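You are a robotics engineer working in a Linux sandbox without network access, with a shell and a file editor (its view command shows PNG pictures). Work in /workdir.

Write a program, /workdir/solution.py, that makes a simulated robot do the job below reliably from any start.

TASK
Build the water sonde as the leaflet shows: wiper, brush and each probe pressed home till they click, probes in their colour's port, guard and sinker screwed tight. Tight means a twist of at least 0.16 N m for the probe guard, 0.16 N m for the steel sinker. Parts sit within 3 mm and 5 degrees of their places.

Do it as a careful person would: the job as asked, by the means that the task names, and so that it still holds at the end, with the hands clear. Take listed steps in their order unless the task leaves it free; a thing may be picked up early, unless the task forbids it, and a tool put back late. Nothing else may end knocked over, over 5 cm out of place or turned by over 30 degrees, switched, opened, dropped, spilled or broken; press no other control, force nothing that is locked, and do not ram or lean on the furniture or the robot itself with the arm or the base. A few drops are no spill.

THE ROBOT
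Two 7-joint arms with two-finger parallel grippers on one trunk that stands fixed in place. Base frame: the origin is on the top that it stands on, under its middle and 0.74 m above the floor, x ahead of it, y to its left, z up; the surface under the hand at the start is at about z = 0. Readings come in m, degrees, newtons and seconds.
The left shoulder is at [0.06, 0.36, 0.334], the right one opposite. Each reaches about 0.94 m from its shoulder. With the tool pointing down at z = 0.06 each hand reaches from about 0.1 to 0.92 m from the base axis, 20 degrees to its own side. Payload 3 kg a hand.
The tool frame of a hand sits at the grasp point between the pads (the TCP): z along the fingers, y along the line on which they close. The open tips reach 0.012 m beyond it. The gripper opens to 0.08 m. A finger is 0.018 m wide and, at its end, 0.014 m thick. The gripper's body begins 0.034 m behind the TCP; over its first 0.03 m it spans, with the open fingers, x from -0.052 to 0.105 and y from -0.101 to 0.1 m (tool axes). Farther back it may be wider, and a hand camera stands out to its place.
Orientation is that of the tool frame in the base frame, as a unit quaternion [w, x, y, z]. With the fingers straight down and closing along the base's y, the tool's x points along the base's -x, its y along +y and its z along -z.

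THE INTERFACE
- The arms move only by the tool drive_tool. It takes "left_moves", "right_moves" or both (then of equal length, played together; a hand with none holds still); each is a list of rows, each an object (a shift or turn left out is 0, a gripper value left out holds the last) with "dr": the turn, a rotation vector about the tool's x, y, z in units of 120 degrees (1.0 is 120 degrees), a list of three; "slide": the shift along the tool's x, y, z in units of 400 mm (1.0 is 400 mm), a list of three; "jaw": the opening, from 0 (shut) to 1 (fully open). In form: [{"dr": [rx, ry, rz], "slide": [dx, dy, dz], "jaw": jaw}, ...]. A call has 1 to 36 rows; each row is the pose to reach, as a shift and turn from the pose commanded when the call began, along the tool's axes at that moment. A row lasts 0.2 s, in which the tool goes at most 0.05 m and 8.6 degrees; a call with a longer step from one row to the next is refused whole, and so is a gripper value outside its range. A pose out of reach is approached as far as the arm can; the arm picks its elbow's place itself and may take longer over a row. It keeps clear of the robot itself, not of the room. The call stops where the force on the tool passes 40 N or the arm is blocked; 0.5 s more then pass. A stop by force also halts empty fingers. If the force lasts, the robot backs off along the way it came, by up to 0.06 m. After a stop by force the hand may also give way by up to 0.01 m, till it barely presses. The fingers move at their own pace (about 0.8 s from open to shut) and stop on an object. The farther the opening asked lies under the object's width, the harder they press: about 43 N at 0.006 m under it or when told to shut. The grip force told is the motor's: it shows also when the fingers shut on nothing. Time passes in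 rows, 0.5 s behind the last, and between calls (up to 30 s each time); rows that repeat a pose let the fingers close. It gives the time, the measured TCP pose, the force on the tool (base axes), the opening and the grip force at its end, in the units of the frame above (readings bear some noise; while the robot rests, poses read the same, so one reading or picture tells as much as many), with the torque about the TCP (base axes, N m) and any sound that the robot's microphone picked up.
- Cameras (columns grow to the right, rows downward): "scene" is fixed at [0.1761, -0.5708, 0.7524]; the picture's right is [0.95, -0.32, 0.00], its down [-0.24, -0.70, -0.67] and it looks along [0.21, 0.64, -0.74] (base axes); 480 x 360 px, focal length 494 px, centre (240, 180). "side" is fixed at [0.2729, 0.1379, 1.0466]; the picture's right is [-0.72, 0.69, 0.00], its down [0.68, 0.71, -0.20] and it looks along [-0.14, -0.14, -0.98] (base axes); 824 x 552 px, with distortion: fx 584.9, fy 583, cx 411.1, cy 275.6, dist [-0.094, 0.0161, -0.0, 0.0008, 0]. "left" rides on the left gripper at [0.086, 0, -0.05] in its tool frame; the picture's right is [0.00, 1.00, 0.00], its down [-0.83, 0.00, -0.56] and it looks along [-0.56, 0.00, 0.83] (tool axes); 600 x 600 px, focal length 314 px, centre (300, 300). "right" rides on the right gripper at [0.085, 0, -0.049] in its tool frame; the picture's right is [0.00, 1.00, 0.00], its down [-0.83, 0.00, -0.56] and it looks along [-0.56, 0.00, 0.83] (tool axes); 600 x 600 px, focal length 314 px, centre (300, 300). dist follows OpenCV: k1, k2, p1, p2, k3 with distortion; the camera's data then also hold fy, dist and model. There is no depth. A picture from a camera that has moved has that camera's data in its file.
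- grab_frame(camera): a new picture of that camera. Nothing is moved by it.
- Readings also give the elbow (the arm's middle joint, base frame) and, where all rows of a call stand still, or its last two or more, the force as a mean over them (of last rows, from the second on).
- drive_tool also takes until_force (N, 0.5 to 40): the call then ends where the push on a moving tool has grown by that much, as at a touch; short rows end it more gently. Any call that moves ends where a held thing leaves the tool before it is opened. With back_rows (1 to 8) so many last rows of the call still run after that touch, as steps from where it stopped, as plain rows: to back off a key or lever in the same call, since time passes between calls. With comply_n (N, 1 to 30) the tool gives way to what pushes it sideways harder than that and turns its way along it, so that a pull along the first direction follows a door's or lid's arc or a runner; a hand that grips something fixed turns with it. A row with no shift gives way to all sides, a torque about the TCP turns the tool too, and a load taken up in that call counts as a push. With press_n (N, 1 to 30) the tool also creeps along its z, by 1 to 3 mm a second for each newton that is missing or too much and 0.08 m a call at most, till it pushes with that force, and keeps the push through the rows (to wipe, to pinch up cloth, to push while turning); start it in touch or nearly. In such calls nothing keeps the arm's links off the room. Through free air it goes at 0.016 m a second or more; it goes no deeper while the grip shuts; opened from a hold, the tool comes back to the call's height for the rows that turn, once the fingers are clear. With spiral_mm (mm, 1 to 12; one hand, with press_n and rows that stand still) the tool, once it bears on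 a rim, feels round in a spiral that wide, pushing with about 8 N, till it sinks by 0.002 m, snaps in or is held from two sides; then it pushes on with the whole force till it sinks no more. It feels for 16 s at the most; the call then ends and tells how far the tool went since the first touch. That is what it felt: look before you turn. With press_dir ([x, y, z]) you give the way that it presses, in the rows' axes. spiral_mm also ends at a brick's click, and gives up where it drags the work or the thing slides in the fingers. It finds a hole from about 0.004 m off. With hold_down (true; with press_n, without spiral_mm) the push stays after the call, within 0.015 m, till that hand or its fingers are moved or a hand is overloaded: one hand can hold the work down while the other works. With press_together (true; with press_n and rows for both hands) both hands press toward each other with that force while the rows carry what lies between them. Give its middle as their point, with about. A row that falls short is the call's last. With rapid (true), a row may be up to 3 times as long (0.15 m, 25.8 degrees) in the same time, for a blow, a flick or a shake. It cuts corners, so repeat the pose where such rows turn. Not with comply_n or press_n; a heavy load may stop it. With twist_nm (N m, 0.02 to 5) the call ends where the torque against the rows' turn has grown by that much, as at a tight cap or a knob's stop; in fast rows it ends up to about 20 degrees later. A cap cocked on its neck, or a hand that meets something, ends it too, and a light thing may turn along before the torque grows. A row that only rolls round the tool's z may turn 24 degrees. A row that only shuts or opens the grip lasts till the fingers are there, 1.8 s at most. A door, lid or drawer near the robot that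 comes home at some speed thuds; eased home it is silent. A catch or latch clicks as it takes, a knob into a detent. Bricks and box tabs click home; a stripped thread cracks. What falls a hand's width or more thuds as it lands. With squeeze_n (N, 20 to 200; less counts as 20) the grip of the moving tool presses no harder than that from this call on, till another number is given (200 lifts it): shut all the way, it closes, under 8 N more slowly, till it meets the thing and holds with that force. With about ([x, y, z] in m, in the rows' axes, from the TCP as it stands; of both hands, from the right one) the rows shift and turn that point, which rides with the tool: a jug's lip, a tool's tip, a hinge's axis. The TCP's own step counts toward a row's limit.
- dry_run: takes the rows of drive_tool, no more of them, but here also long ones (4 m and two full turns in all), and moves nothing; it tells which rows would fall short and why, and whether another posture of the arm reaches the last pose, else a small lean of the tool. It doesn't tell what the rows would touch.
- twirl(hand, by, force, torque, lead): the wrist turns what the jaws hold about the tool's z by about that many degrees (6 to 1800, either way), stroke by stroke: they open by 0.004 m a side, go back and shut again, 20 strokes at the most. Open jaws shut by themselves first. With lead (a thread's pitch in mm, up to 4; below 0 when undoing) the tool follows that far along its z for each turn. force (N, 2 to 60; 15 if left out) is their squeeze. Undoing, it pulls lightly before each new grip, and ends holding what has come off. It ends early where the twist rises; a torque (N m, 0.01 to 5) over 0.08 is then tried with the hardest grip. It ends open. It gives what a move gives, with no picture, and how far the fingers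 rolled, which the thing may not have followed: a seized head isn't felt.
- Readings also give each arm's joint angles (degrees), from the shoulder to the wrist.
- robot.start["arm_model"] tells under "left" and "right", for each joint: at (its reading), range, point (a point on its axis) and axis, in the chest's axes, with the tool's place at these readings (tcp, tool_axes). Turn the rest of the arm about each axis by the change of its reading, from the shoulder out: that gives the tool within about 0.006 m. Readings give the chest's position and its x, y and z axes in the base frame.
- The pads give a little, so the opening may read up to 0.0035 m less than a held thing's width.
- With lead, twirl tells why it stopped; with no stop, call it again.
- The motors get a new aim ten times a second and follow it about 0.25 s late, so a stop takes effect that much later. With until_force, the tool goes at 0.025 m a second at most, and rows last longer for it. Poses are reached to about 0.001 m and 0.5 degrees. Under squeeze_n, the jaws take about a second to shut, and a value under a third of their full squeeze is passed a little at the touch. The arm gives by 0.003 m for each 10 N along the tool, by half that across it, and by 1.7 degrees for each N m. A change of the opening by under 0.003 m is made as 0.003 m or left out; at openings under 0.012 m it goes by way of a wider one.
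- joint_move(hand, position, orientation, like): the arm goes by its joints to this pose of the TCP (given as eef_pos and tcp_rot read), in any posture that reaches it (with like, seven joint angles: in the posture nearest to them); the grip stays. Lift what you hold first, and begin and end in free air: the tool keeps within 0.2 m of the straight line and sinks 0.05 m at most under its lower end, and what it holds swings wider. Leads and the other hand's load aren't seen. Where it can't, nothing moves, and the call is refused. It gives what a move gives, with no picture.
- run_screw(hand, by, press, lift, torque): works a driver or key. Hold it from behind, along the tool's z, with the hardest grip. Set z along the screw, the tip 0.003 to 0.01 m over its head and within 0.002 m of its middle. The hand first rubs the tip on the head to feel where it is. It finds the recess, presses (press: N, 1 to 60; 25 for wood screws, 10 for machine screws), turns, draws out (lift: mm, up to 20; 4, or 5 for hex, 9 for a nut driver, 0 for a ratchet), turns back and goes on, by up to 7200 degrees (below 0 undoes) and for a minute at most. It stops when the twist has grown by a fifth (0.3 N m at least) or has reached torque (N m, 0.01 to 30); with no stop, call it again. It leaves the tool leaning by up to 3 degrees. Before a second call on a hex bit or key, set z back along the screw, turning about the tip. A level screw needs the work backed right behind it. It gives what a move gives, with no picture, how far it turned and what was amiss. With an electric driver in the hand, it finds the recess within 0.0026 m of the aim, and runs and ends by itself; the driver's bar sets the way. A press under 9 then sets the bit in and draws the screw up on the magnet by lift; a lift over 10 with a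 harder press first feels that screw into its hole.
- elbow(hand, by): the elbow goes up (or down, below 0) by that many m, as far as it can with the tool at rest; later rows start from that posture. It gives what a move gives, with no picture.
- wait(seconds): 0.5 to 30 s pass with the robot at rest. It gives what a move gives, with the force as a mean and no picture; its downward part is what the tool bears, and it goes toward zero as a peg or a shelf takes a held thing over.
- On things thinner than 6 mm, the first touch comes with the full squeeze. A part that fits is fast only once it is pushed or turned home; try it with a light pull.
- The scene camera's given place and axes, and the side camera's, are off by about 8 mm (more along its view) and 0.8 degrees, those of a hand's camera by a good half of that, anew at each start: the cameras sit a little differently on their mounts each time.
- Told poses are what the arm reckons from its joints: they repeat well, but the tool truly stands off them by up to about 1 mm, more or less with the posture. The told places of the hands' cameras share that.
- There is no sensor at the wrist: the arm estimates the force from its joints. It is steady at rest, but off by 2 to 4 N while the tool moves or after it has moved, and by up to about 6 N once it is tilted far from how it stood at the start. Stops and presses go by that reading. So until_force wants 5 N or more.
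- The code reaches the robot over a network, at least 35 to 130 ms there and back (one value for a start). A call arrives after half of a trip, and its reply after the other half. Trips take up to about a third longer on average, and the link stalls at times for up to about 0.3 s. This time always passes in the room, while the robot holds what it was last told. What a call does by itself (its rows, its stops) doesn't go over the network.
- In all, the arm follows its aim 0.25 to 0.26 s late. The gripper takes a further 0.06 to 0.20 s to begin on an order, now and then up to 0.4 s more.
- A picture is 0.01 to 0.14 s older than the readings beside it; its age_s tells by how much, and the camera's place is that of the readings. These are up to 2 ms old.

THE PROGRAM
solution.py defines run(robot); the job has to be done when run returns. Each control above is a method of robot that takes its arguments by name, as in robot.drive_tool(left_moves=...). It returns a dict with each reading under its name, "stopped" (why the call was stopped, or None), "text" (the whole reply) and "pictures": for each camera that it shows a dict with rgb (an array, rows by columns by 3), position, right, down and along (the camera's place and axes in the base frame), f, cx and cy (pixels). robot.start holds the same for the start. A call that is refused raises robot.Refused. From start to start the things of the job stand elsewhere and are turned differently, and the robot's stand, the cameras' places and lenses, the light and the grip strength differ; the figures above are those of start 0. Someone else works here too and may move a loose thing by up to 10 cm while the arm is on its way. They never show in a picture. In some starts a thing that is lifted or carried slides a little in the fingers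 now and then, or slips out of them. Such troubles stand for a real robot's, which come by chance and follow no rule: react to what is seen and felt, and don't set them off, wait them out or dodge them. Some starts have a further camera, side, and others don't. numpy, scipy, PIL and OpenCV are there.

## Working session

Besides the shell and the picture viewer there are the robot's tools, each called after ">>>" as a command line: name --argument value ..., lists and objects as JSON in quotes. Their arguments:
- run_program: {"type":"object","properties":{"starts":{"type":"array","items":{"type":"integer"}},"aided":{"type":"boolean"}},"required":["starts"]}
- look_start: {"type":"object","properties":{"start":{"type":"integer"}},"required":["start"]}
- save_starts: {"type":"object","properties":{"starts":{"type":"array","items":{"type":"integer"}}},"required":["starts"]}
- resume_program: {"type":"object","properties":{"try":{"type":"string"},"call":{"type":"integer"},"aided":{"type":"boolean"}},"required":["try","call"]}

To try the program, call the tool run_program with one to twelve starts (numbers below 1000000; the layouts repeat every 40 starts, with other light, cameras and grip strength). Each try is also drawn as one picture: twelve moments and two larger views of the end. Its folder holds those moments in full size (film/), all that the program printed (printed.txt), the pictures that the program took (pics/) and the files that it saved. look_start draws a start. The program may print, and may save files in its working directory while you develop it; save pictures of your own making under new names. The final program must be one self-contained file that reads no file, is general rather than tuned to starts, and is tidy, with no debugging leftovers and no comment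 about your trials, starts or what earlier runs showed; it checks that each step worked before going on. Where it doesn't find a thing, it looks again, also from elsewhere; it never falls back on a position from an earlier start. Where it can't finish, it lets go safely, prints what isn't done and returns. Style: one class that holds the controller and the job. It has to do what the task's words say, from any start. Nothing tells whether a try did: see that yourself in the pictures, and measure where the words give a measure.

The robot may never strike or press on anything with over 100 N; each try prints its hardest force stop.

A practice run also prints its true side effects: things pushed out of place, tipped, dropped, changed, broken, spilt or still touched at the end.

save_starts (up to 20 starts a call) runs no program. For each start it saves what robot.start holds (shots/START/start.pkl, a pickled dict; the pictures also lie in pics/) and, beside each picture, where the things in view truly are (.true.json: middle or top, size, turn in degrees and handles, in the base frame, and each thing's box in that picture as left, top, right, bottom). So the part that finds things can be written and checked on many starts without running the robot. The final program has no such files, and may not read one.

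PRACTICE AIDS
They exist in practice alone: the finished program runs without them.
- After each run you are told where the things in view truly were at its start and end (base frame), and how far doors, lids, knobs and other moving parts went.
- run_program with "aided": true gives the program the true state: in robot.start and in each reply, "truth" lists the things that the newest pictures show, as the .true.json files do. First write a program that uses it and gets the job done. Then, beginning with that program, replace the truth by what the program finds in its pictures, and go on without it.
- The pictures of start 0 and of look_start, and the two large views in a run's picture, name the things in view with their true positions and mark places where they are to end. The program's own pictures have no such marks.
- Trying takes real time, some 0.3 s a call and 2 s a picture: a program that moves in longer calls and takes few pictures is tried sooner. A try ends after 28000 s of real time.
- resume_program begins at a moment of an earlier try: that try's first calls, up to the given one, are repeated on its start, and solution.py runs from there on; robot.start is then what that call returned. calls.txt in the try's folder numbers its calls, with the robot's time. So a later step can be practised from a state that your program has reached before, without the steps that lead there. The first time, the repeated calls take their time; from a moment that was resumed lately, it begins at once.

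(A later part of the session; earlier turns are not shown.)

```bash
cd /workdir; cat src/see.py
```

```text
    # ---------------------------------------------------------------- seeing

    def look(self):
        """Takes a picture with the working hand's camera."""
        picture = self.robot.grab_frame(camera=self.hand)["pictures"][self.hand]
        return self.make_view(picture, self.hand, self.read("finger_gap"))

    @staticmethod
    def told_camera(picture):
        pose = shift(*picture["position"])
        axes = np.column_stack([picture["right"], picture["down"], picture["along"]])
        pose[:3, :3] = Rotation.from_matrix(axes).as_matrix()
        return pose

    def make_view(self, picture, hand, gap):
        """A picture without colour cast, with the fingers masked and the table's brightness mapped."""
        told = self.told_camera(picture)
        view = Record(hand=hand, told=told, tool=told @ inv(self.mounts[hand]), f=picture["f"],
                      centre=np.array([picture["cx"], picture["cy"]]) - 0.5, cues={})
        rgb = cv2.GaussianBlur(picture["rgb"].astype(np.float32), (0, 0), 0.7) + 2
        hidden = np.zeros(rgb.shape[:2], np.uint8)
        palm = np.array([(x, y, -0.0325) for x in (-0.032, 0.032) for y in (-0.101, 0.101)])
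        for points in self.fingers(gap) + [palm]:
            outline = self.project(view, place(view.tool, points))
            cv2.fillConvexPoly(hidden, cv2.convexHull(outline.round().astype(np.int32)), 1)
        margin = 5 if hand in self.seats else 25
        view.clear = cv2.dilate(hidden, np.ones((margin, margin), np.uint8)) == 0

        grey = rgb.mean(axis=2)
        plain = view.clear & (np.abs(grey - cv2.blur(grey, (9, 9))) < 0.04 * grey)
        plain &= (grey > 0.6 * np.median(grey[plain])) & (rgb.max(axis=2) < 250)
        cast = self.casts.setdefault(hand, np.median(rgb[plain] / grey[plain, None], axis=0))
        view.rgb = rgb / cast
        view.grey = view.rgb.mean(axis=2)
        share = plain.astype(np.float32)
        view.light = ((cv2.blur(share * view.grey, (151, 151)) + 0.02 * np.median(view.grey[plain]))
                      / (cv2.blur(share, (151, 151)) + 0.02))
        return view

    def camera(self, view):
        return view.told @ self.corrections[view.hand]

    def project(self, view, points):
        local = place(inv(self.camera(view)), points)
        return local[..., :2] / np.maximum(local[..., 2:], 0.005) * view.f + view.centre

    @staticmethod
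    def sample(image, pixels):
        return cv2.remap(image, pixels.astype(np.float32), None, cv2.INTER_LINEAR)

    @staticmethod
    def cue(view, name):
        """Where the view shows a colour: 1 for yes, -1 for no and 0 behind the fingers.
        The cue 'edges' is the gradient of the log brightness instead."""
        if name not in view.cues:
            red, green, blue = cv2.split(view.rgb)
            if name == "edges":
                level = cv2.GaussianBlur(np.log(view.grey + 0.1 * view.light), (0, 0), 0.8)
                view.cues[name] = np.dstack(np.gradient(level)[::-1]) * view.clear[..., None]
                return view.cues[name]
            if name == "dark":
                value = (0.45 - view.grey / view.light) / 0.12
            elif name == "cream":
                warmth = cv2.blur((red - blue) / (red + blue), (3, 3))
                value = np.minimum((warmth - 0.022) / 0.012, (view.grey / view.light - 0.6) / 0.1)
                value = cv2.morphologyEx(value, cv2.MORPH_CLOSE, np.ones((5, 5), np.uint8))
            else:
                hue, saturation = HUES[name]
                chroma = (red - (green + blue) / 2 + 0.866j * (green - blue)) * np.exp(-1j * np.radians(hue))
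                strength = (chroma.real - 2 * np.abs(chroma.imag)).astype(np.float32)
                peak = cv2.dilate(strength, np.ones((5, 5), np.uint8))
                value = 4 * strength / np.maximum(peak, saturation * view.grey + 0.06 * view.light) - 2
            view.cues[name] = (np.clip(value, -1, 1) * view.clear).astype(np.float32)
        return view.cues[name]

    def outlines(self, view, model, pose, above=-1.0):
        """The pieces of a model that reach above a height, as (weight, polygon in the picture), from far to near.
        A flat piece is a face, which shows from its own end only."""
        height = place(inv(pose), self.camera(view)[:3, 3])[Z]
        drawn = [p for p in model.pieces if p.weight is not None and (p.top > p.bottom or (height > p.top) == (p.top > 0))]
        drawn.sort(key=lambda p: -abs(height - (p.bottom + p.top) / 2))
        corners = place(pose, np.reshape([p.corners for p in drawn], (len(drawn), 48, 3)))
        return [(p.weight, cv2.convexHull(pixels)[:, 0]) for p, pixels, top in
                zip(drawn, self.project(view, corners).astype(np.float32), corners[..., Z].max(axis=1)) if top > above]

    def edge_fit(self, view, outline):
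        """How well the view's edges run along an outline, from -1 to 1."""
        loop = np.vstack([outline, outline[:1]])
        along = np.r_[0, np.cumsum(norm(np.diff(loop, axis=0), axis=1))]
        stops = np.linspace(0, along[-1], 48, endpoint=False)
        points = np.column_stack([np.interp(stops, along, side) for side in loop.T])
        tangent = np.roll(points, -1, axis=0) - np.roll(points, 1, axis=0)
        tangent /= norm(tangent, axis=1, keepdims=True) + 1e-9
        slope = self.sample(self.cue(view, "edges"), points[None])[0]
        across = np.abs(slope[:, 0] * tangent[:, 1] - slope[:, 1] * tangent[:, 0])
        lengthwise = np.abs((slope * tangent).sum(axis=1))
        return np.mean((across - lengthwise) / (across + lengthwise + 0.03))

    def edge_matcher(self, view, model):
        """A function that rates how well the view's edges run along the model's outline at a pose."""
        return lambda pose: np.mean([self.edge_fit(view, outline)
                                     for weight, outline in self.outlines(view, model, pose) if weight > 0])

    @staticmethod
    def cue_of(name, pose):
        """What a thing is known by. The wiper stands in the dark rack, but may lie on the light top."""
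        return "dark" if name == "wiper" and pose[Z, Z] < 0.9 else MODELS[name].cue

    def area_matcher(self, view, name, pose, reach):
        """A function that rates how well the model covers its colour at poses within reach of this one.
        A dark thing is also rated by the sharpness of its silhouette, which its shadow lacks."""
        model, eye, middle = MODELS[name], self.camera(view)[:3, 3], self.middle(name, pose)
        pixels = np.vstack([outline for _, outline in self.outlines(view, model, pose)]).clip(-100, 700)
        band = 2 + 0.08 * np.ptp(pixels, axis=0).min()
        border = band + reach * view.f / norm(middle - eye)
        corner = pixels.min(axis=0) - border
        extent = pixels.max(axis=0) + border - corner
        scale = min(4, 220 / extent.max())
        size = tuple(int(side) + 1 for side in extent * scale)

        def polygon(outline):
            return np.round((outline - corner) * scale * 16).astype(np.int32)

        def cut_out(cue):
            window = cv2.warpAffine(self.cue(view, cue), np.c_[scale * np.eye(2), -scale * corner], size)
            for other, where in self.things.items():
                if other != name and norm((self.middle(other) - eye)[:2]) < norm((middle - eye)[:2]):
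                    for _, outline in self.outlines(view, MODELS[other], where, middle[Z] + 0.002):
                        cv2.fillConvexPoly(window, polygon(outline), 0, shift=4)
            return window

        colour, outflow = cut_out(self.cue_of(name, pose)), None
        shown = np.maximum(colour, 0)
        if self.cue_of(name, pose) == "dark":
            slopes = cut_out("edges")
            slopes /= norm(slopes, axis=2, keepdims=True) + 0.06
            outflow = np.gradient(slopes[..., 0], axis=1) + np.gradient(slopes[..., 1], axis=0)

        def match(trial):
            canvas = np.zeros(colour.shape, np.float32)
            polygons = [(weight, polygon(outline)) for weight, outline in self.outlines(view, model, trial)]
            cv2.polylines(canvas, [points for _, points in polygons], True, -1, int(2 * band * scale) + 1, shift=4)
            for weight, points in polygons:
                cv2.fillConvexPoly(canvas, points, weight, shift=4)
            inside, outside = np.maximum(canvas, 0), np.maximum(-canvas, 0)
            inside, outside = inside / (inside.sum() + 1), outside / (outside.sum() + 1)
            area = min(np.vdot(inside - outside, colour) / 2, 4 * np.vdot(inside, shown))
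            if outflow is None:
                return area
            girth = cv2.arcLength(cv2.convexHull(np.vstack([points for _, points in polygons])), True) / 16
            return 0.3 * area + 0.7 * outflow[canvas >= 0.1].sum() / girth

        return match

    def rater(self, name, pose, views, reach):
        """A function that rates from 0 to 1 how well poses near this one fit the views that show it."""
        model, matchers, shown = MODELS[name], [], 0
        corners = place(pose, [p.corners for p in model.pieces if p.weight and p.weight > 0])
        for view in views:
            share = self.sample(view.clear.astype(np.float32), self.project(view, corners)).mean()
            if share > 0.1:
                shown += share
                matchers.append(self.edge_matcher(view, model) if self.cue_of(name, pose) == "edges"
                                else self.area_matcher(view, name, pose, reach))
        return lambda trial: sum(match(trial) for match in matchers) / max(shown, min(len(views), 1.5))

    def middle(self, name, pose=None):
        return place(self.things[name] if pose is None else pose, (0, 0, MODELS[name].pieces[-1].top / 2))

    def rate(self, name, pose, views):
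        return self.rater(name, pose, views, 0)(pose)

    def fit(self, name, pose, views, reach, pivot=None, freedoms=None, stiffness=0.0):
        """Refines a pose against the views and returns (rating, pose). The pose moves by the listed
        freedoms (three shifts, three turns) of the pivot frame; by default it slides on the table."""
        model = MODELS[name]
        corners = corners_of(model.pieces)
        if pivot is None:
            pivot = shift(*place(pose, corners).mean(axis=0))
            freedoms = [0, 1] if abs(pose[Z, Z]) > 0.99 and not model.symmetry else [0, 1, 5]
        units = np.where(np.array(freedoms) < 3, 1, 2 / np.ptp(corners, axis=0).max())
        rate, local = self.rater(name, pose, views, 2 * reach), inv(pivot) @ pose

        def moved(values):
            vector = np.zeros(6)
            vector[freedoms] = values * units
            return pivot @ motion(vector) @ local

        def loss(values):
            return stiffness * (values @ values) - rate(moved(values))

        count = len(freedoms)
        steps = np.linspace(-reach, reach, 9 if model.cue == "edges" else 3)
        values = min((np.r_[a, b, np.zeros(count - 2)] for a in steps for b in steps), key=loss)
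        for size in (steps[1] - steps[0]) * np.array([0.5, 0.15]):
            simplex = values + np.vstack([np.zeros(count), size * np.eye(count)])
            result = minimize(loss, values, method="Nelder-Mead", options=dict(
                initial_simplex=simplex, xatol=size / 20, fatol=1, maxfev=50 * count))
            values = result.x
        return -result.fun, moved(values)

    @staticmethod
    def grid(centre, radius, step, height):
        offsets = np.arange(-radius, radius + step / 2, step)
        x, y = np.meshgrid(centre[X] + offsets, centre[Y] + offsets)
        return np.dstack([x, y, np.full_like(x, height)])

    @staticmethod
    def peaks(evidence, points, spacing, count):
        """The grid points of the highest local maxima."""
        kernel = np.ones((2 * int(spacing) + 3,) * 2, np.uint8)
        tops = (evidence >= cv2.dilate(evidence, kernel)) & (evidence > np.median(evidence) + 1e-3)
        return points[tops][np.argsort(-evidence[tops])[:count]]

    def roundness(self, view, points, radius):
        """How well the view shows a circle round each point of a level grid; the radius is in grid steps."""
        level = self.sample(np.log(view.grey + 0.1 * view.light), self.project(view, points))
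        slope, total = np.nan_to_num(np.dstack(np.gradient(level)[::-1])), 0
        for angle in np.radians(np.arange(0, 360, 20)):
            ray = np.array([np.cos(angle), np.sin(angle)], np.float32)
            across, lengthwise = np.abs(slope @ ray), np.abs(slope @ (ray[::-1] * np.float32([-1, 1])))
            total += cv2.warpAffine((across - lengthwise) / (across + lengthwise + 0.03),
                                    np.c_[np.eye(2), -ray * radius], level.shape)
        return total

    def seeds(self, name, rest, views, centre, radius):
        """The centre, and places near it where the views agree that such a thing might lie."""
        cue, pieces = self.cue_of(name, rest), [p for p in MODELS[name].pieces if p.weight and p.weight > 0]
        corners = place(rest, corners_of(pieces))
        size, circular = np.sort(np.ptp(corners, axis=0))[1], cue == "edges" and abs(rest[Z, Z]) > 0.9
        step, height = (0.0015, corners[:, Z].max()) if circular else (max(0.002, size / 20), corners[:, Z].mean())
        points = self.grid(centre, radius, step, height)
        if corners[:, Z].max() < 0.02:
            points[..., Z] += self.ground(points.reshape(-1, 3)).reshape(points.shape[:2])
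        if circular:
            evidence = sum(self.roundness(view, points, pieces[-1 if rest[Z, Z] > 0 else 0].radius / step) for view in views)
        else:
            maps = [np.tanh(20 * norm(self.cue(view, cue), axis=2)) if cue == "edges" else self.cue(view, cue) for view in views]
            evidence = np.mean([np.maximum(self.sample(image, self.project(view, points)), 0)
                                for view, image in zip(views, maps)], axis=0) ** 2
        evidence[norm(points[..., :2] - centre[:2], axis=2) > radius] = 0
        evidence[evidence > 0] *= self.is_free(name, points[evidence > 0])
        if not circular:
            evidence = cv2.GaussianBlur(evidence, (0, 0), size / step / 3)
        seeds = [*self.peaks(evidence, points, size / step / 2, 6), points[len(points) // 2, len(points) // 2]]
        return [shift(*seed - (0, 0, height)) for seed in seeds]

    def ground(self, points):
        """The height of the top, the rack or the sonde under each point."""
        return np.max([level * (self.distance(points * (1, 1, 0) + (0, 0, level - 0.001), PARTS, ()) <= 0)
                       for level in (0.022, 0.035, HEAD)], axis=0)

    def is_free(self, name, points):
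        """Which points are where a thing of this name can be: not inside another, and among the robot's
        grey parts only if it has a colour."""
        behind = -0.1 if MODELS[name].cue in HUES else 0.03
        return (self.distance(points, (name, "rack")) > 0) & (points[:, X] > behind) | name.endswith("ring")

    def plausible(self, name, pose):
        """From 1 for a pose in the open down to 0 for one that is sunk into the top or other things."""
        corners = place(pose, corners_of(MODELS[name].pieces))
        core = 0.8 * corners + 0.2 * corners.mean(axis=0)
        return np.mean(self.is_free(name, core) & (core[:, Z] > -0.001)) ** 4

    def ends(self, name, pose, views):
        """For a lying thing, the best place along its axis as it is, and the best one end for end."""
        length = MODELS[name].pieces[-1].top
        rate = self.rater(name, pose, views, length / 2)
        return [max((pose @ shift(z=along) @ way for along in np.linspace(-0.35, 0.35, 29) * length), key=rate)
                for way in (UPRIGHT, shift(z=length) @ turn(X, 180))]

    def find(self, name, views, centre, radius, rests=None):
        """The best (rating, pose) for a thing that rests within radius of the centre."""
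        model, found = MODELS[name], [(0.0, None)]
        size = np.sort(np.ptp(corners_of(model.pieces), axis=0))
        reach = min(size[1] / 3, 0.012)
        for rest in rests or model.rests:
            yaws = range(0, model.symmetry if abs(rest[Z, Z]) > 0.99 else 360, 20) or [0]
            count = 3 if size[1] > 0.05 else 7 if self.cue_of(name, rest) == "edges" and len(yaws) > 1 else 1
            steps = (np.arange(count) - count // 2) * size[1] / (2 * count - 1)
            guesses = []
            for seed in self.seeds(name, rest, views, np.asarray(centre), radius):
                rate = self.rater(name, seed @ rest, views, size[2] / 2)
                for yaw in yaws:
                    poses = [shift(x, y) @ seed @ turn(Z, yaw) @ rest for x in steps for y in steps]
                    guesses.append(max(((rate(pose), pose) for pose in poses), key=first))
            fits = [self.fit(name, guess, views, reach) for _, guess in sorted(guesses, key=first)[-5:]]
            if fits and abs(rest[Z, Z]) < 0.9:
                fits += [self.fit(name, guess, views, reach / 3) for guess in self.ends(name, max(fits, key=first)[1], views)]
            found += [(rating * self.plausible(name, pose), pose) for rating, pose in fits]
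        return max(found, key=first)

    def marks(self, name, pose, views):
        """How well the views show what tells one end of a part from the other: its small pieces, or the sinker's hole."""
        if name == "sinker":
            hole = place(pose, self.grid((0, 0), 0.004, 0.002, 0))
            return 0.3 * sum(self.sample(self.cue(view, "dark"), self.project(view, hole)).max() for view in views
                             if place(inv(pose), self.camera(view)[:3, 3])[Z] < -0.05) / len(views)
        return np.mean([self.edge_fit(view, outline) for view in views
                        for weight, outline in self.outlines(view, PARTS[name], pose) if weight < 0.1])

    def cage_roll(self, pose, views):
        """The angle about the guard's axis at which its first bar lies: there the six bars look darkest."""
        bars = np.array([place(frame, BAR) for frame in pose @ turn(Z, np.arange(360))])
        brightness = sum(self.sample(view.grey / view.light, self.project(view, bars)).mean(axis=1) for view in views)
        return brightness.reshape(6, 60).sum(axis=0).argmin()

    def find_fallen(self, name, views, guess):
        """The best (rating, pose) for a part near a guessed pose that may lie or lean in any way.
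        An end that its seat has refused before is less likely to be its foot."""
        model = PARTS[name]
        half = shift(z=model.pieces[-1].top / 2)

        def refit(pose, reach):
            rating, pose = self.fit(name, pose, views, reach, pose @ half, list(range(6 if model.symmetry else 5)))
            corners = place(pose, corners_of(model.pieces))
            supported = min(corners[:, Z].min(), self.distance(corners, (name,)).min()) < 0.006
            return rating * self.plausible(name, pose) * supported, pose

        rested = [self.find(name, views, self.middle(name, guess), 0.04, [rest]) for rest in model.rests]
        rested = [fit for fit in rested + [self.fit(name, guess, views, 0.005)] if fit[0] > 0]
        if not rested:
            return 0.0, None
        best = max((refit(pose, 0.01) for _, pose in rested), key=first)[1]
        leaning = [refit(pose, 0.003) for pose in self.ends(name, best, views)]
        fits = [(rating + 0.04, pose) for rating, pose in rested] + leaning
        scores = [rating + self.marks(name, pose, views) - 0.12 * sum(axis @ pose[:3, Z] > 0.7 for axis in self.refused)
                  for rating, pose in fits]
        return fits[np.argmax(scores)]
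```

```bash
cd /workdir; head -c 29000 src/job.py
```

```text
    # ---------------------------------------------------------------- finding the things

    def look_from(self, tool):
        self.travel(tool, FULL_OPENING)
        return self.look()

    def look_over(self, point, aside, height=0.33):
        """A picture of a place from a little to its side, with a calibrated hand that gets there easily."""
        span = {hand: norm(point[:2] - SHOULDERS[hand][:2]) for hand in self.seats}
        self.use(min(span, key=lambda hand: abs(span[hand] - 0.4) - 0.25 * (hand == self.hand)))
        way = point[:2] - SHOULDERS[self.hand][:2]
        yaw = bearing(way)
        spot = place(shift(*SHOULDERS[self.hand][:2]) @ turn(Z, yaw), (np.clip(norm(way), 0.33, 0.62), aside, height))
        spot[X] = max(spot[X], 0.22)
        ahead = (point - spot)[:2] @ way / norm(way)
        return self.look_from(pointing(spot, yaw, np.clip(bearing((height, ahead)), -20, 20) - 10))

    def look_closely(self, name, point):
        """Pictures of a place from up to three sides, from near by and where little is in the way."""
        options, views, size = [], [], MODELS[name].pieces[-1].top
        for hand, yaw, distance in itertools.product(self.seats, range(0, 360, 20), np.array([0.12, 0.19, 0.26]) + size):
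            tool = pointing(point, yaw) @ shift(*-place(self.mounts[hand], (0, 0, distance)))
            blocked = self.distance(np.linspace(point, place(tool, self.mounts[hand][:3, 3]), 20)[1:], (name,)) < 0.005
            cost = self.effort(hand, tool, FULL_OPENING, None) + 15 * distance + 4 * blocked.any()
            options.append(Record(cost=cost, hand=hand, yaw=yaw, tool=tool))
        while len(views) < 3 and options:
            best = min(options, key=lambda option: option.cost + 2 * (option.hand != self.hand))
            if best.cost > WORST:
                break
            options = [option for option in options if abs(wrap(option.yaw - best.yaw)) > 70]
            with suppress(RuntimeError):
                self.use(best.hand)
                views.append(self.look_from(best.tool))
        return views

    def find_rings(self, views):
        """The five port rings by colour, from the view that shows them best; None if none shows them."""
        step, best = 0.0015, (0.3, None, None)
        radii = step * np.hypot(*np.mgrid[-22:23, -22:23])
        circle = np.uint8(np.abs(radii - PORT_CIRCLE) < 0.003)
        zones = [(radii > inner) & (radii < outer) for inner, outer in ((0.005, 0.008), (-1, 0.003), (0.01, 0.013))]
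        ring = sum(weight * zone / zone.sum() for weight, zone in zip((0.5, -0.2, -0.3), zones))
        for view in views:
            points = self.grid(view.tool[:3, 3], 0.34, step, HEAD)
            pixels = self.project(view, points)
            layers = [cv2.filter2D(self.sample(self.cue(view, colour), pixels), -1, ring) for colour in COLOURS]
            evidence = np.min([cv2.dilate(layer, circle) for layer in layers], axis=0)
            if evidence.max() > best[0]:
                best = evidence.max(), view, points[evidence > 0.9 * evidence.max()][0]
        _, view, centre = best
        found = {colour: self.find(f"{colour} ring", [view], centre, 0.045) for colour in COLOURS} if view else {}
        if found and all(rating > 0.15 for rating, _ in found.values()):
            return {colour: pose[:3, 3] for colour, (_, pose) in found.items()}
        return None

    def calibrate(self, rings):
        """Looks at the rings from all round, then solves for the camera's mount and the sonde's pose."""
        hand, centre = self.hand, np.mean(list(rings.values()), axis=0)
        angles = {colour: bearing(centre - ring) for colour, ring in rings.items()}
        yaw = np.degrees(np.angle(np.exp(5j * np.radians(list(angles.values()))).sum())) / 5
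        ports = {colour: turn(Z, 72 * round((angle - yaw) / 72)) @ shift(-PORT_CIRCLE)
                 for colour, angle in angles.items()}
        values, sightings = np.r_[np.zeros(6), centre[:2], np.radians(yaw)], []

        def adopt(values):
            self.corrections[hand] = motion(values[:6])
            self.things["sonde"] = motion([*values[6:8], 0, 0, 0, values[8]])
            return {colour: place(self.things["sonde"] @ port, (0, 0, HEAD)) for colour, port in ports.items()}

        def errors(values):
            rings = adopt(values)
            misses = [self.project(view, rings[colour]) - pixel for view, colour, pixel in sightings]
            return np.r_[np.ravel(misses), values[:3] / 0.012, values[3:6] / 0.025]

        for count, (roll, height, aside) in enumerate(2 * CALIBRATION, 1):
            rings, heading = adopt(values), bearing(centre - SHOULDERS[hand]) - roll * MIRROR[hand][6]
            view = self.look_from(pointing((*values[6:8], height), heading) @ shift(aside, aside))
            for colour, ring in rings.items():
                rating, pose = self.find(f"{colour} ring", [view], ring, 0.05)
                if rating > 0.5:
                    sightings.append((view, colour, self.project(view, pose[:3, 3])))
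            values = least_squares(errors, values, x_scale=0.001, loss="soft_l1").x
            if count >= len(CALIBRATION) and len(sightings) >= 20 and np.median(np.abs(errors(values))) < 1.5:
                self.seats[hand], self.ports = self.things["sonde"], ports
                return

    def find_leaflet(self, views):
        """Notes the leaflet's easel, which the arms must keep away from."""
        poses = [shift(x, y) @ self.things["sonde"] @ MODELS["leaflet"].rests[0]
                 for x in np.arange(0.08, 0.3, 0.04) for y in np.arange(-0.25, 0.26, 0.05)]
        pose = max(poses, key=lambda pose: self.rate("leaflet", pose, views))
        for _ in range(2):
            rating, pose = self.fit("leaflet", pose, views, 0.03)
        if rating > 0.2:
            self.things["leaflet"] = pose
            self.things["easel"] = pose @ inv(MODELS["leaflet"].rests[0]) @ shift(0.195)

    def find_rack(self, views, centre, radius):
        """Finds the probes that stand in the rack by their colours, and the wiper in the remaining cell."""
        names = [name for name in PARTS if name.endswith("probe") and name not in self.built]
        rating, anchor = self.find(names[-1], views, centre, radius, PARTS[names[-1]].rests[:1])
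        if rating < SEEN:
            return
        racks = [shift(*anchor[:2, 3]) @ turn(Z, yaw) @ shift(*-cell[:2])
                 for cell in RACK_CELLS[:3] for yaw in range(0, 360, 3)]
        sleeves = np.array([place(rack, RACK_CELLS) for rack in racks]).reshape(-1, 1, 3)
        sleeves = sleeves + np.linspace((0, 0, 0.03), (0, 0, 0.06), 5)
        evidence = np.stack([sum(self.sample(self.cue(view, PARTS[name].cue), self.project(view, sleeves)).sum(axis=1)
                                 for view in views).reshape(len(racks), -1) for name in names], axis=1)
        best = np.argmax([table[linear_sum_assignment(-table)].sum() for table in evidence])
        rack, cells = racks[best], list(linear_sum_assignment(-evidence[best])[1])
        found = {}
        for name, cell in zip(names, cells):
            rating, pose = self.fit(name, shift(*place(rack, RACK_CELLS[cell])), views, 0.004)
            if rating > 2 * SEEN:
                self.note(name, pose)
                found[cell] = complex(*pose[:2, 3])
        if len(found) > 2:
            seen, ideal = np.array(list(found.values())), RACK_CELLS[list(found)] @ (1, 1j, 0)
            yaw = np.angle(np.vdot(ideal - ideal.mean(), seen - seen.mean()))
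            middle = np.mean(seen - ideal * np.exp(1j * yaw))
            self.things["rack"] = motion([middle.real, middle.imag, 0, 0, 0, yaw])
        if len(found) == len(COLOURS) and "wiper" not in self.built:
            pose = shift(*place(self.things["rack"], np.delete(RACK_CELLS, cells, axis=0)[0]))
            if self.rate("wiper", pose, views) > SEEN:
                self.note("wiper", pose)

    def note(self, name, pose):
        self.things[name] = pose
        self.lost.discard(name)

    def recognise(self, name, views, centre, radius, least=SEEN):
        """Notes a part if the views show it within radius of the centre, lying in a way that is expected."""
        if name in RACKED:
            self.find_rack(views, centre, radius + 0.1)
            if name not in self.lost:
                least = self.rate(name, self.things[name], views) + 0.05
        rests = PARTS[name].rests[1:] if name in RACKED else self.rests[name]
        rating, pose = self.find(name, views, centre, radius, rests)
        if rating > least:
            self.note(name, pose)

    def survey(self):
        """Finds the sonde, calibrates each hand that reaches it, and finds everything round it."""
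        views = []
        for hand, ahead in itertools.product(SHOULDERS, (0.27, 0.36)):
            if hand not in self.seats and (ahead == 0.27 or not self.seats and hand == "right"):
                self.use(hand)
                own = [self.look_from(pointing((ahead, y, 0.43), 0, -10)) for y in SURVEY[hand]]
                rings = self.find_rings(own)
                if rings and max(norm(ring - SHOULDERS[hand]) for ring in rings.values()) < 0.75:
                    self.calibrate(rings)
                    views += own if hand in self.seats else []
        if not self.seats:
            raise RuntimeError("the sonde is not found")
        self.things["sonde"] = np.array([*self.seats.values()][-1])
        centre = self.things["sonde"][:3, 3]
        self.lost = set(PARTS)
        self.find_leaflet(views)
        self.find_rack(views, centre, WORKSPACE)
        for name in DELIVERED:
            self.recognise(name, views, centre, WORKSPACE)

    def examine(self, name):
        """Looks from near by at a part that may have fallen, and takes it as lost if that does not bear it out."""
        views = self.look_closely(name, self.middle(name))
        rating, pose = self.find_fallen(name, views, self.things[name]) if views else (0, None)
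        self.lost.add(name)
        if rating > (2.5 if PARTS[name].cue in HUES else 1.5) * SEEN:
            self.note(name, pose)

    def locate(self, name):
        """Looks for a part where it was last, then in ever wider circles."""
        self.lost.add(name)
        sonde = self.things["sonde"][:3, 3]
        last = self.middle(name) if name in self.things else sonde
        places = [last, last] + [sonde + (x, y, 0) for x, y in ((0, -0.2), (0, 0.2), (-0.12, 0), (0.12, -0.3))]
        for count, point in enumerate(places):
            views = [self.look_over(point, aside, 0.43 if count else 0.33) for aside in (-0.09, 0.09)]
            fallen = len(self.rests[name]) > 1
            self.recognise(name, views, point, 0.3 if count else 0.13, SEEN if fallen else 2 * SEEN)
            if name not in self.lost and fallen:
                self.examine(name)
            if name not in self.lost:
                self.cage_grips = self.grips_on_cage(views) if name == "guard" else []
                for other in set(self.things) & set(PARTS) - {name, *self.built, *RACKED}:
                    if norm(self.middle(other) - self.middle(name)) < 0.25:
                        self.recognise(other, views, self.middle(other), 0.12, 2 * SEEN)
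                return
            self.rests[name] = PARTS[name].rests
        raise RuntimeError("it is not found")

    # ---------------------------------------------------------------- planning

    def home(self, name, hand):
        """The pose of a part once it is built in, as this hand reckons it."""
        port = self.ports.get(PARTS[name].cue, turn(Z, 90))
        return self.seats[hand] @ port @ shift(z=PARTS[name].home)

    def effort(self, hand, tool, gap, name):
        """The cost of having the hand at this pose: its strain, its nearness to other things, and failures there."""
        points = place(tool, np.vstack([PALM] + self.fingers(gap)))
        room = self.distance(points, (name,), KEEP_OUT[hand]).min() if points[:, Z].min() > SKIM / 2 else 0
        if room < 0.001:
            return np.inf
        failures = sum(who == hand and max(np.divide(apart(tool, pose), (0.03, 40))) < 1 for who, pose in self.failures)
        return self.posture(hand, tool)[0] + 0.012 / room + 3 * failures

    def grips_on_cage(self, views):
        """Rough grips on the guard as it lies: on its bars, and on its rim if that faces up."""
        pose = self.things["guard"]
        if pose[Z, Z] > 0.9:
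            return []
        return [grip(height, 0.0125, (angle, angle + 180), 3, 0.038 * turn(Z, angle)[:2, X], rough=True)
                for angle in range(self.cage_roll(pose, views), 360, 60)
                for height in (0.04, 0.072)] + RIM_GRIPS * int(pose[Z, Z] < -0.5)

    def grasps(self, name, pose, goal):
        """Ways to take a part from above and turn it to the goal's attitude, cheapest first,
        each with the tool's pose in the part's frame."""
        model, found = PARTS[name], []
        for hold, tilt in itertools.product(model.grips + self.cage_grips * (name == "guard"), TILTS):
            fingers, in_cage = np.vstack(self.fingers(hold.opening)), name == "guard" and hold.rough
            outside = PALM if in_cage else np.vstack([PALM, fingers])
            for spin in set(np.mod(hold.spins, 360)):
                tool = pose @ shift(*hold.point) @ turn(Z, spin) @ turn(Y, 180 - tilt)
                askew = abs(tool[Z, Y])
                if slant(tool) < 57 and askew < 0.6:
                    lift = np.clip(SKIM - place(tool, fingers)[:, Z].min(), 0, 0.009)
                    local = inv(pose) @ shift(z=lift) @ tool
                    final = slant(self.rolled(name, goal, local) @ local)
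                    if final < 100 and self.distance_to([(UPRIGHT, model.pieces)], place(local, outside)).min() > 0.001:
                        found.append(Record(pose=local, tilt=tilt, grip=hold, cost=hold.cost + final / 12 + 5 * askew))
        return sorted(found, key=lambda grasp: grasp.cost)

    @staticmethod
    def rolled(name, pose, grasp):
        """A part's pose rolled about its axis, as its symmetry allows, so that the tool points down the most."""
        poses = pose @ turn(Z, np.arange(0, 360, PARTS[name].symmetry or 5))
        return poses[(poses @ grasp)[:, Z, Z].argmin()]

    def best_goal(self, name, hand, grasp, goals):
        """The easiest of some (cost, pose) goals for this grasp, turned as the part's symmetry allows. Where the hand
        would be too low, a part that is only set down may be let go a little early."""
        model, options, fingers = PARTS[name], [], np.vstack(self.fingers(grasp.grip.width + 0.008))
        for cost, goal in goals:
            spins = range(0, 360, 30 if len(goals) > 1 else model.symmetry or 9)
            poses = goal @ turn(Z, np.array(spins)) if goal[Z, Z] > 0.9 else [self.rolled(name, goal, grasp.pose)]
            for tool in np.array(poses) @ grasp.pose:
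                if place(tool, np.vstack([PALM, fingers]))[:, Z].min() < SKIM:
                    tool = min(tool @ turn(Y, 12), tool @ turn(Y, -12), key=slant)
                    tool = shift(z=np.clip(SKIM - place(tool, np.vstack([PALM, fingers]))[:, Z].min(), 0, 0.01)) @ tool
                effort = self.effort(hand, tool, grasp.grip.width + 0.006, name)
                options.append((cost + effort, tool @ inv(grasp.pose)))
        return min(options, key=first)

    def plan(self, name, goals=None):
        """The easiest hand and grasp to take a part to one of the goals, or else home; None if all are bad."""
        pose, best, goal_costs = self.things[name], Record(cost=WORST + len(self.failures), grasp=None), {}
        if not goals and pose[Z, Z] < 0.9 and name not in RACKED:
            return None
        for grasp, hand in itertools.product(self.grasps(name, pose, goals[0][1] if goals else UPRIGHT), self.seats):
            if not goals and (grasp.grip.rough or name == "guard" and grasp.tilt):
                continue
            cost, kind = grasp.cost + 0.7 * (hand != self.hand), (hand, id(grasp.grip), grasp.tilt)
            if cost + goal_costs.get(kind, 0) < best.cost:
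                cost += self.effort(hand, pose @ grasp.pose, grasp.grip.opening, name)
                if cost < best.cost and kind not in goal_costs:
                    goal_costs[kind] = self.best_goal(name, hand, grasp, goals or [(0, self.home(name, hand))])[0]
                if cost + goal_costs.get(kind, 0) < best.cost:
                    best = Record(cost=cost + goal_costs[kind], hand=hand, grasp=grasp, goals=goals)
        return best if best.grasp else None

    def free_spots(self, name):
        """Bare places on the top near the sonde, on the side away from the rack, that a hand reaches well."""
        sonde = self.things["sonde"][:3, 3]
        points = self.grid(sonde, 0.26, 0.02, 0.02)
        room = self.distance(points.reshape(-1, 3), (name,)).reshape(points.shape[:2])
        span = np.min([np.abs(norm(points[..., :2] - SHOULDERS[hand][:2], axis=2) - 0.44)
                       for hand in self.seats], axis=0)
        rack = self.things.get("rack", shift(y=1))[:3, 3] - sonde
        usable = (room > 0.065) & ((points - sonde) @ rack < 0.5 * rack @ rack)
        merit = np.float32(usable * (1 + np.minimum(room, 0.15) - np.maximum(span, 0.1) - span / 10))
        return [shift(*spot[:2]) for spot in self.peaks(merit, points, 1, 4)]

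    def plan_aside(self, name):
        """A plan to stand a part on a free spot or, failing that, to lay it where it is then easy to take."""
        spots, (upright, side, *_) = self.free_spots(name), PARTS[name].rests
        plan = spots and name not in RACKED and self.plan(name, [(0, spot @ upright) for spot in spots])
        if plan and plan.cost < EASY + 3:
            return plan
        grasps = [grasp for grasp in self.grasps(name, side, upright) if name == "brush" or not grasp.grip.rough][:16]
        goals = [(min(grasp.cost + self.effort(hand, pose @ grasp.pose, grasp.grip.opening, name)
                      for grasp in grasps for hand in self.seats), pose)
                 for pose in (spot @ turn(Z, yaw) @ side for spot in spots for yaw in range(0, 360, 45))]
        goals = [(cost - min(map(first, goals)), pose) for cost, pose in goals if cost < WORST]
        laid = goals and self.plan(name, goals)
        return laid if laid and not (plan and plan.cost < laid.cost + 4) else plan

    # ---------------------------------------------------------------- handling the parts

    def pick(self, name, plan):
        """Looks at the part from above, takes it and lifts it. Until that has worked, the grasp counts as failed."""
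        grasp, pose, hover = plan.grasp, self.things[name], HOVER * (3 if name == "guard" else 1)
        self.use(plan.hand)
        self.failures.append((self.hand, pose @ grasp.pose))
        self.lost.add(name)
        for _ in range(3):
            self.travel(shift(z=hover) @ pose @ grasp.pose, grasp.grip.opening, hover)
            rating, seen = self.fit(name, pose, [self.look()], 0.005)
            error, pose = apart(pose @ grasp.pose, seen @ grasp.pose)[0], seen
            if rating < SEEN or error > 0.015:
                raise RuntimeError("it is not where it was")
            if error < 0.003:
                break
        self.things[name] = pose
        if hover > HOVER:
            self.follow([shift(z=HOVER) @ pose @ grasp.pose])
        if any(self.reach(shift(z=height) @ pose @ grasp.pose, 8) for height in (0.03, 0)):
            raise RuntimeError("the hand met something on its way down")
        self.set_jaws(0)
        if not self.holds(grasp.grip):
            raise RuntimeError("the fingers missed it")
        self.failures.pop()
        offset = inv(self.tool()) @ self.things.pop(name)
        offset = shift(y=-place(offset, grasp.grip.point)[Y]) @ offset
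        self.held = Record(name=name, pose=inv(offset), grip=grasp.grip, origin=pose, goals=plan.goals)
        self.follow([shift(z=0.02) @ self.tool()], [shift(z=HOVER) @ self.tool()])

    def load(self):
        """The pose of the held part."""
        return self.tool() @ inv(self.held.pose)

    def let_go(self):
        """Opens the fingers a little round the held part and notes where it is."""
        self.note(self.held.name, self.load())
        width, self.held = self.held.grip.width, None
        self.set_jaws(width + 0.008)

    def check_hold(self):
        """Looks at the held part, and takes note if it has clearly slid in the fingers."""
        name, tool, views = self.held.name, self.tool(), [self.look()]
        rating, pose = self.fit(name, self.load(), views, 0.003, tool,
                                [1, 2, 5] if PARTS[name].symmetry else [1, 2], 1000)
        if rating > max(SEEN, self.rate(name, self.load(), views) + 0.05):
            self.held.pose = inv(pose) @ tool

    def put_down(self, goals=None):
        """Sets the held part down at one of the goals, or else where it was taken, and draws the hand off it."""
        name = self.held.name
        cost, goal = self.best_goal(name, self.hand, self.held, [*(goals or ()), (WORST, self.held.origin)])
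        if not np.isfinite(cost):
            raise RuntimeError("there is no place to put it down")
        self.travel(shift(z=HOVER) @ goal @ self.held.pose, depth=HOVER)
        for _ in range(3):
            if self.load()[Z, 3] > goal[Z, 3] + 0.006:
                self.lower(self.tool()[Z, 3], 6)
        self.press(2, 3)
        self.let_go()
        self.lost.add(name)
        self.rests[name] = [min(PARTS[name].rests, key=lambda rest: abs(rest[Z, Z] - goal[Z, Z]))]
        back = self.tool() @ shift(z=-0.045)
        self.follow([back], [shift(z=HOVER) @ back])

    def fetch(self, name):
        """Takes a part so that it can be built in, first standing it up or moving it to a better place."""
        for moves in range(5):
            if name in self.lost or name not in RACKED:
                self.locate(name)
            plan = self.plan(name)
            in_rack = name in RACKED and self.things[name][Z, Z] > 0.9
            aside = None if plan and (in_rack or plan.cost < EASY + 4 * moves) else self.plan_aside(name)
            if plan and not (aside and aside.cost + 3 < plan.cost):
                return self.pick(name, plan)
            if not aside:
                break
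            self.pick(name, aside)
            self.put_down(aside.goals)
        self.lost.add(name)
        raise RuntimeError("there is no way to take it")

    def height_over_home(self):
        return self.load()[Z, 3] - PARTS[self.held.name].home

    def offer(self):
        """Carries the held part over its seat and lowers it until it touches."""
        name = self.held.name
        cost, goal = self.best_goal(name, self.hand, self.held, [(0, self.home(name, self.hand))])
        if cost > WORST + len(self.failures):
            raise RuntimeError("its seat cannot be reached with this grasp")
        top = max([HEAD] + [PARTS[other].home + PARTS[other].pieces[-1].top for other in self.built]) - goal[Z, 3]
        self.travel(shift(z=top + 0.025) @ goal @ self.held.pose, depth=top + 0.025)
        self.check_hold()
        self.clicked = False
        if self.held.origin[Z, Z] < 0.9:
            self.refused.append(self.held.origin[:3, Z])
        for height in sorted({top + 0.008, PARTS[name].entry + 0.008, -0.004}, reverse=True):
            if self.height_over_home() > height + 0.004 and self.reach(shift(z=height) @ goal @ self.held.pose):
                return

    def push_harder(self):
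        """Takes the sideways load off a part that is pressed in its seat, and pushes on in small steps."""
        for _ in range(6):
            force = self.read("force")
            if self.clicked or self.drive([self.change_to(shift(*0.00015 * force[:2], -0.001) @ self.tool())]):
                return

    def feel_for_seat(self):
        """Taps round the spot where the offered part stands on a rim, until it sinks in."""
        entry, start = PARTS[self.held.name].entry, self.tool()
        for step in TAPS:
            if self.height_over_home() > entry - 0.003:
                self.press(12, 4)
            if self.height_over_home() < entry - 0.003 or self.clicked:
                return
            self.follow([shift(z=0.005) @ self.tool()], [shift(step.real, step.imag, 0.005) @ start])
            self.lower(entry + 0.008)
        raise RuntimeError("it did not find its seat")

    def click_home(self):
        """Presses the offered part into its seat until it clicks."""
        self.feel_for_seat()
        self.press(30, 8)
        self.push_harder()
        self.press(2, 6)
        if not self.clicked or self.height_over_home() > 0.005:
            raise RuntimeError("it did not click home")

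    def straighten(self, name, grasp):
        """Takes up the play of the wiper's shaft, so that the brush sits square over the sonde's middle."""
        for _ in range(4):
            rating, seen = self.fit(name, self.things[name], [self.look()], 0.004)
            goal = self.home(name, self.hand)
            goal = min(goal, goal @ turn(Z, 180), key=lambda pose: apart(pose, seen)[1])
            self.things[name] = seen
            if rating < SEEN or max(np.divide(apart(seen, goal), (0.0013, 2))) < 1:
                return
            self.set_jaws(grasp.grip.opening)
            if not any(self.reach(shift(z=height) @ seen @ grasp.pose) for height in (0.02, 0.001)):
                self.set_jaws(0)
                self.reach(shift(z=0.001) @ goal @ grasp.pose)
                self.set_jaws(grasp.grip.opening)
            self.rise(self.tool()[Z, 3] + HOVER)

    def start_thread(self):
        """Feels for the thread until the offered part holds on to it under a light pull."""
        for attempt in range(4):
            if attempt:
                self.lower(self.height_over_home() + 0.002)
                self.press(10, 4, spiral_mm=4)
            self.press(2, 3)
            if self.lower(-0.006, 8):
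                return self.press(2, 4)
        raise RuntimeError("it did not find its thread")

    def take_for_stroke(self, name, turned):
        """Winds the open hand back and grips the part on its thread. Returns the roll that is left."""
        model, hold, (begin, end) = PARTS[name], PARTS[name].grips[0], STROKE[self.hand]
        self.set_jaws(hold.opening)
        self.roll((begin - self.read("joint angles")[6]) * MIRROR[self.hand][6])
        point = place(self.home(name, self.hand), hold.point + (0, 0, model.lead * max(THREAD_TURNS - turned / 360, 0)))
        self.follow([pointing(point, bearing(self.tool()[:2, Y]) - 90)])
        self.set_jaws(0)
        if not self.holds(hold):
            self.lost.add(name)
            raise RuntimeError("it is not on its thread")
        return abs(end - self.read("joint angles")[6])

    def screw_tight(self, name):
        """Turns the part down its thread until it twice resists a twist well above the one asked for."""
        model, hold = PARTS[name], PARTS[name].grips[0]
        point = place(self.home(name, self.hand), hold.point + (0, 0, THREAD_TURNS * model.lead))
        if self.tool()[Z, Z] > -0.999 or norm(self.tool()[:3, 3] - point) > 0.01:
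            self.rise(self.tool()[Z, 3] + HOVER)
            self.travel(pointing(point + (0, 0, HOVER), bearing(point - SHOULDERS[self.hand])), FULL_OPENING, HOVER)
            self.lower(HOVER, 8)
        turned, left, resisted = 0.0, 0.0, False
        while turned < 360 * (THREAD_TURNS + 2):
            if left < 15 or resisted:
                left = self.take_for_stroke(name, turned)
            free = 360 * THREAD_TURNS - 70 - turned
            fast = free > 15 and not resisted
            went, stopped = self.roll(min(left, free) if fast else left, 23 if fast else 4, model.lead, twist_nm=TWIST)
            if stopped and resisted and went < 20:
                return self.set_jaws(hold.opening)
            turned, left, resisted = turned + went, left - went, bool(stopped)
        raise RuntimeError("it does not get tight")

    def recover(self, name):
        """Frees the hand after a trouble and lifts it clear. The part may then lie in any way."""
        if self.held and not self.holds(self.held.grip):
            self.let_go()
            self.lost.add(name)
        elif not self.held and self.read("grasp_force") > 5:
            self.set_jaws(self.read("finger_gap") + 0.012)
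        self.rise(min(self.tool()[Z, 3] + 0.1, HIGH))
        if self.held:
            self.put_down(self.held.goals)
        self.rests[name] = PARTS[name].rests

    def build_in(self, name):
        """One step of the leaflet, begun again from where things are if something goes wrong."""
        seated, trouble, self.failures, self.refused = False, None, [], []
        for _ in range(ATTEMPTS):
            if self.bumps > 2:
                break
        
```

```bash
cd /workdir; tail -c +29001 src/job.py; cat dev/harness.py
```

```text
    try:
                if trouble:
                    self.recover(name)
                if not seated or name in self.lost:
                    self.fetch(name)
                    self.offer()
                    self.start_thread() if PARTS[name].lead else self.click_home()
                    seated = self.held
                    self.let_go()
                if PARTS[name].lead:
                    self.screw_tight(name)
                self.things[name] = shift(z=PARTS[name].home - self.things[name][Z, 3]) @ self.things[name]
                self.rise(self.tool()[Z, 3] + HOVER)
                if PARTS[name].symmetry:
                    self.straighten(name, seated)
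                return self.built.append(name)
            except self.troubles as error:
                trouble = f"{name}: {error}"
                print("Trouble with the", trouble)
        raise RuntimeError(trouble)

    def withdraw(self):
        """Sets down what is still held and takes the hand away."""
        try:
            if self.held and self.holds(self.held.grip):
                self.rise(self.tool()[Z, 3] + HOVER)
                self.put_down(self.held.goals)
            self.rise(HIGH)
        except self.troubles as error:
            print("Trouble in withdrawing:", error)

    def work(self):
        try:
            self.survey()
            for name in PARTS:
                self.build_in(name)
            print("The sonde is built.")
        except self.troubles as error:
            print(f"Stopped ({error}). Not built in:", ", ".join(name for name in PARTS if name not in self.built))
        self.withdraw()


def run(robot):
    SondeBuilder(robot).work()


# ======================================================================= development harness
import pickle, time, traceback
np.set_printoptions(precision=4, suppress=True, linewidth=220)
TRUE = {"wiper": "wiper motor", "red probe": "conductivity probe", "yellow probe": "oxygen probe", "green probe": "turbidity probe",
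        "blue probe": "acidity probe", "purple probe": "nitrate probe", "brush": "wiper brush", "guard": "probe guard", "sinker": "steel sinker"}
LOG = None
def log(*a):
    if LOG: print(*a, file=LOG, flush=True)
    else: print(*a)

class Recorder:
    def __init__(s, robot):
        s.r, s.start, s.Refused, s.n, s.truth = robot, robot.start, robot.Refused, 0, {}
        s.f = open("rec.pkl", "wb"); s.save("start", {}, robot.start)
    def save(s, name, kw, reply):
        reply = dict(reply)
        for t in reply.get("truth") or []: s.truth[t["name"]] = t
        reply["pictures"] = {c: dict(p, rgb=cv2.imencode(".png", p["rgb"])[1]) for c, p in (reply.get("pictures") or {}).items() if c in SHOULDERS}
        pickle.dump((name, kw, reply), s.f); s.f.flush()
    def __getattr__(s, name):
        def call(**kw):
            s.n += 1
            try: l = getattr(s.r, name)(**kw)
            except s.Refused as e:
                log(f"  #{s.n} {name} REFUSED {e}"); pickle.dump((name, kw, str(e)), s.f); raise
            s.save(name, kw, l)
            h = kw.get("hand") or ("left" if "left_moves" in kw else "right")
            if name in ("drive_tool", "joint_move", "elbow"):
                known = ("time", "left_", "right_", "chest", "left j", "right j", "stops so", "truth", "head pan")
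                extra = [x[:200] for x in l["text"].split("\n") if not x.startswith(known)]
                opt = {k: v for k, v in kw.items() if not k.endswith("moves") and k not in ("press_dir", "hand", "position", "orientation", "like")}
                f = lambda k, d: " ".join(f"{v:.{d}f}" for v in l[h + k])
                log(f"  #{s.n} t{l['time']} {h[0]} {len(kw.get(h + '_moves', ''))or 'JM'} {opt or ''} p[{f('_eef_pos', 4)}] F[{f('_force', 0)}] Tz{l[h + '_wrist_torque'][2]:.2f} g{l[h + '_finger_gap']} q[{f('_joint angles', 0)}]", *extra)
            elif name == "dry_run" and "short" in l["text"]: log(f"  #{s.n} dry", l["text"][:300])
            return l
        return call

class Dev(SondeBuilder):
    def err(s, name, pose):
        t = s.robot.truth.get(TRUE.get(name))
        if not t or pose is None: return ""
        e = (place(pose, (0, 0, PARTS[name].pieces[-1].top / 2)) - t["centre"]) * 1e3
        return f"err[{e[0]:.1f} {e[1]:.1f} {e[2]:.1f}] yaw {bearing(pose[:2, X] if pose[Z, Z] > .9 else pose[:2, Z]):.1f} true {t['yaw']} tilt {t['tilt']}"
    def look(s):
        v = super().look(); v.n = s.robot.n; return v
    def note(s, name, pose):
        super().note(name, pose); log("note", name, pose[:3, 3], s.err(name, pose))
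    def fit(s, name, pose, views, reach, *a):
        r, p = super().fit(name, pose, views, reach, *a)
        if a or reach == 0.005 or reach == 0.004 and len(views) == 1 and name == 'brush': log("held" if a else "hover", name, f"#{views[0].n} r{r:.2f} d", (p - pose)[:3, 3].round(4) * 1e3, s.err(name, p))
        return r, p
    def find(s, name, views, *a):
        r, p = super().find(name, views, *a)
        if "ring" not in name: log("find", name, [v.n for v in views], f"r{r:.2f}", s.err(name, p))
        return r, p
    def calibrate(s, rings):
        super().calibrate(rings); c = s.corrections[s.hand]; p = s.things["sonde"]
        log("calib", s.hand, c[:3, 3].round(4) * 1e3, spin_of(c).round(2), "sonde", p[:2, 3], round(bearing(p[:2, X]), 2), {k: round(bearing(v[:2, 3])) for k, v in s.ports.items()})
    def plan(s, name, goals=None):
        t = time.time(); p = super().plan(name, goals)
        log("plan", name, len(goals or ""), p and f"{p.hand} tilt {p.grasp.tilt} w {p.grasp.grip.width} cost {p.cost:.1f}", f"{time.time() - t:.1f}s"); return p
    def recover(s, name):
        log("RECOVER", name); super().recover(name)
    def build_in(s, name):
        if name in s.built: return
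        log("=====", name, "after call", s.robot.n); pickle.dump(s.state(), open(f"state_{s.robot.n}.pkl", "wb")); super().build_in(name)
    def state(s):
        return {k: v for k, v in s.__dict__.items() if k not in ("robot", "reply", "troubles")}
    def survey(s):
        if STATE: return
        super().survey()
        if ONLY_SURVEY: print("lost", s.lost); raise RuntimeError("survey only")

ONLY_SURVEY, STATE, SCRIPT, DEBUG = False, None, None, False
def run(robot):
    global LOG
    LOG = open("log.txt", "w")
    if STATE:
        import base64
        q = np.r_[robot.start["left_joint angles"], robot.start["right_joint angles"]]; state = min(STATE, key=lambda s: norm(q - s[0]))[1]
        b = Dev.__new__(Dev); b.__dict__.update(pickle.loads(base64.b64decode(state)), robot=Recorder(robot), reply=robot.start, troubles=(RuntimeError, robot.Refused))
        b.__dict__.setdefault("failures", []); b.bumps = 0; b.cage_grips = []; b.refused = []; b.__dict__.setdefault("rests", {n: [m.rests[DELIVERED.get(n, 0)]] for n, m in PARTS.items()})
    else: b = Dev(Recorder(robot))
    try: SCRIPT(b) if SCRIPT else b.work()
    except Exception: print(traceback.format_exc()[-900:])
    print("time", b.reply["time"])
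```

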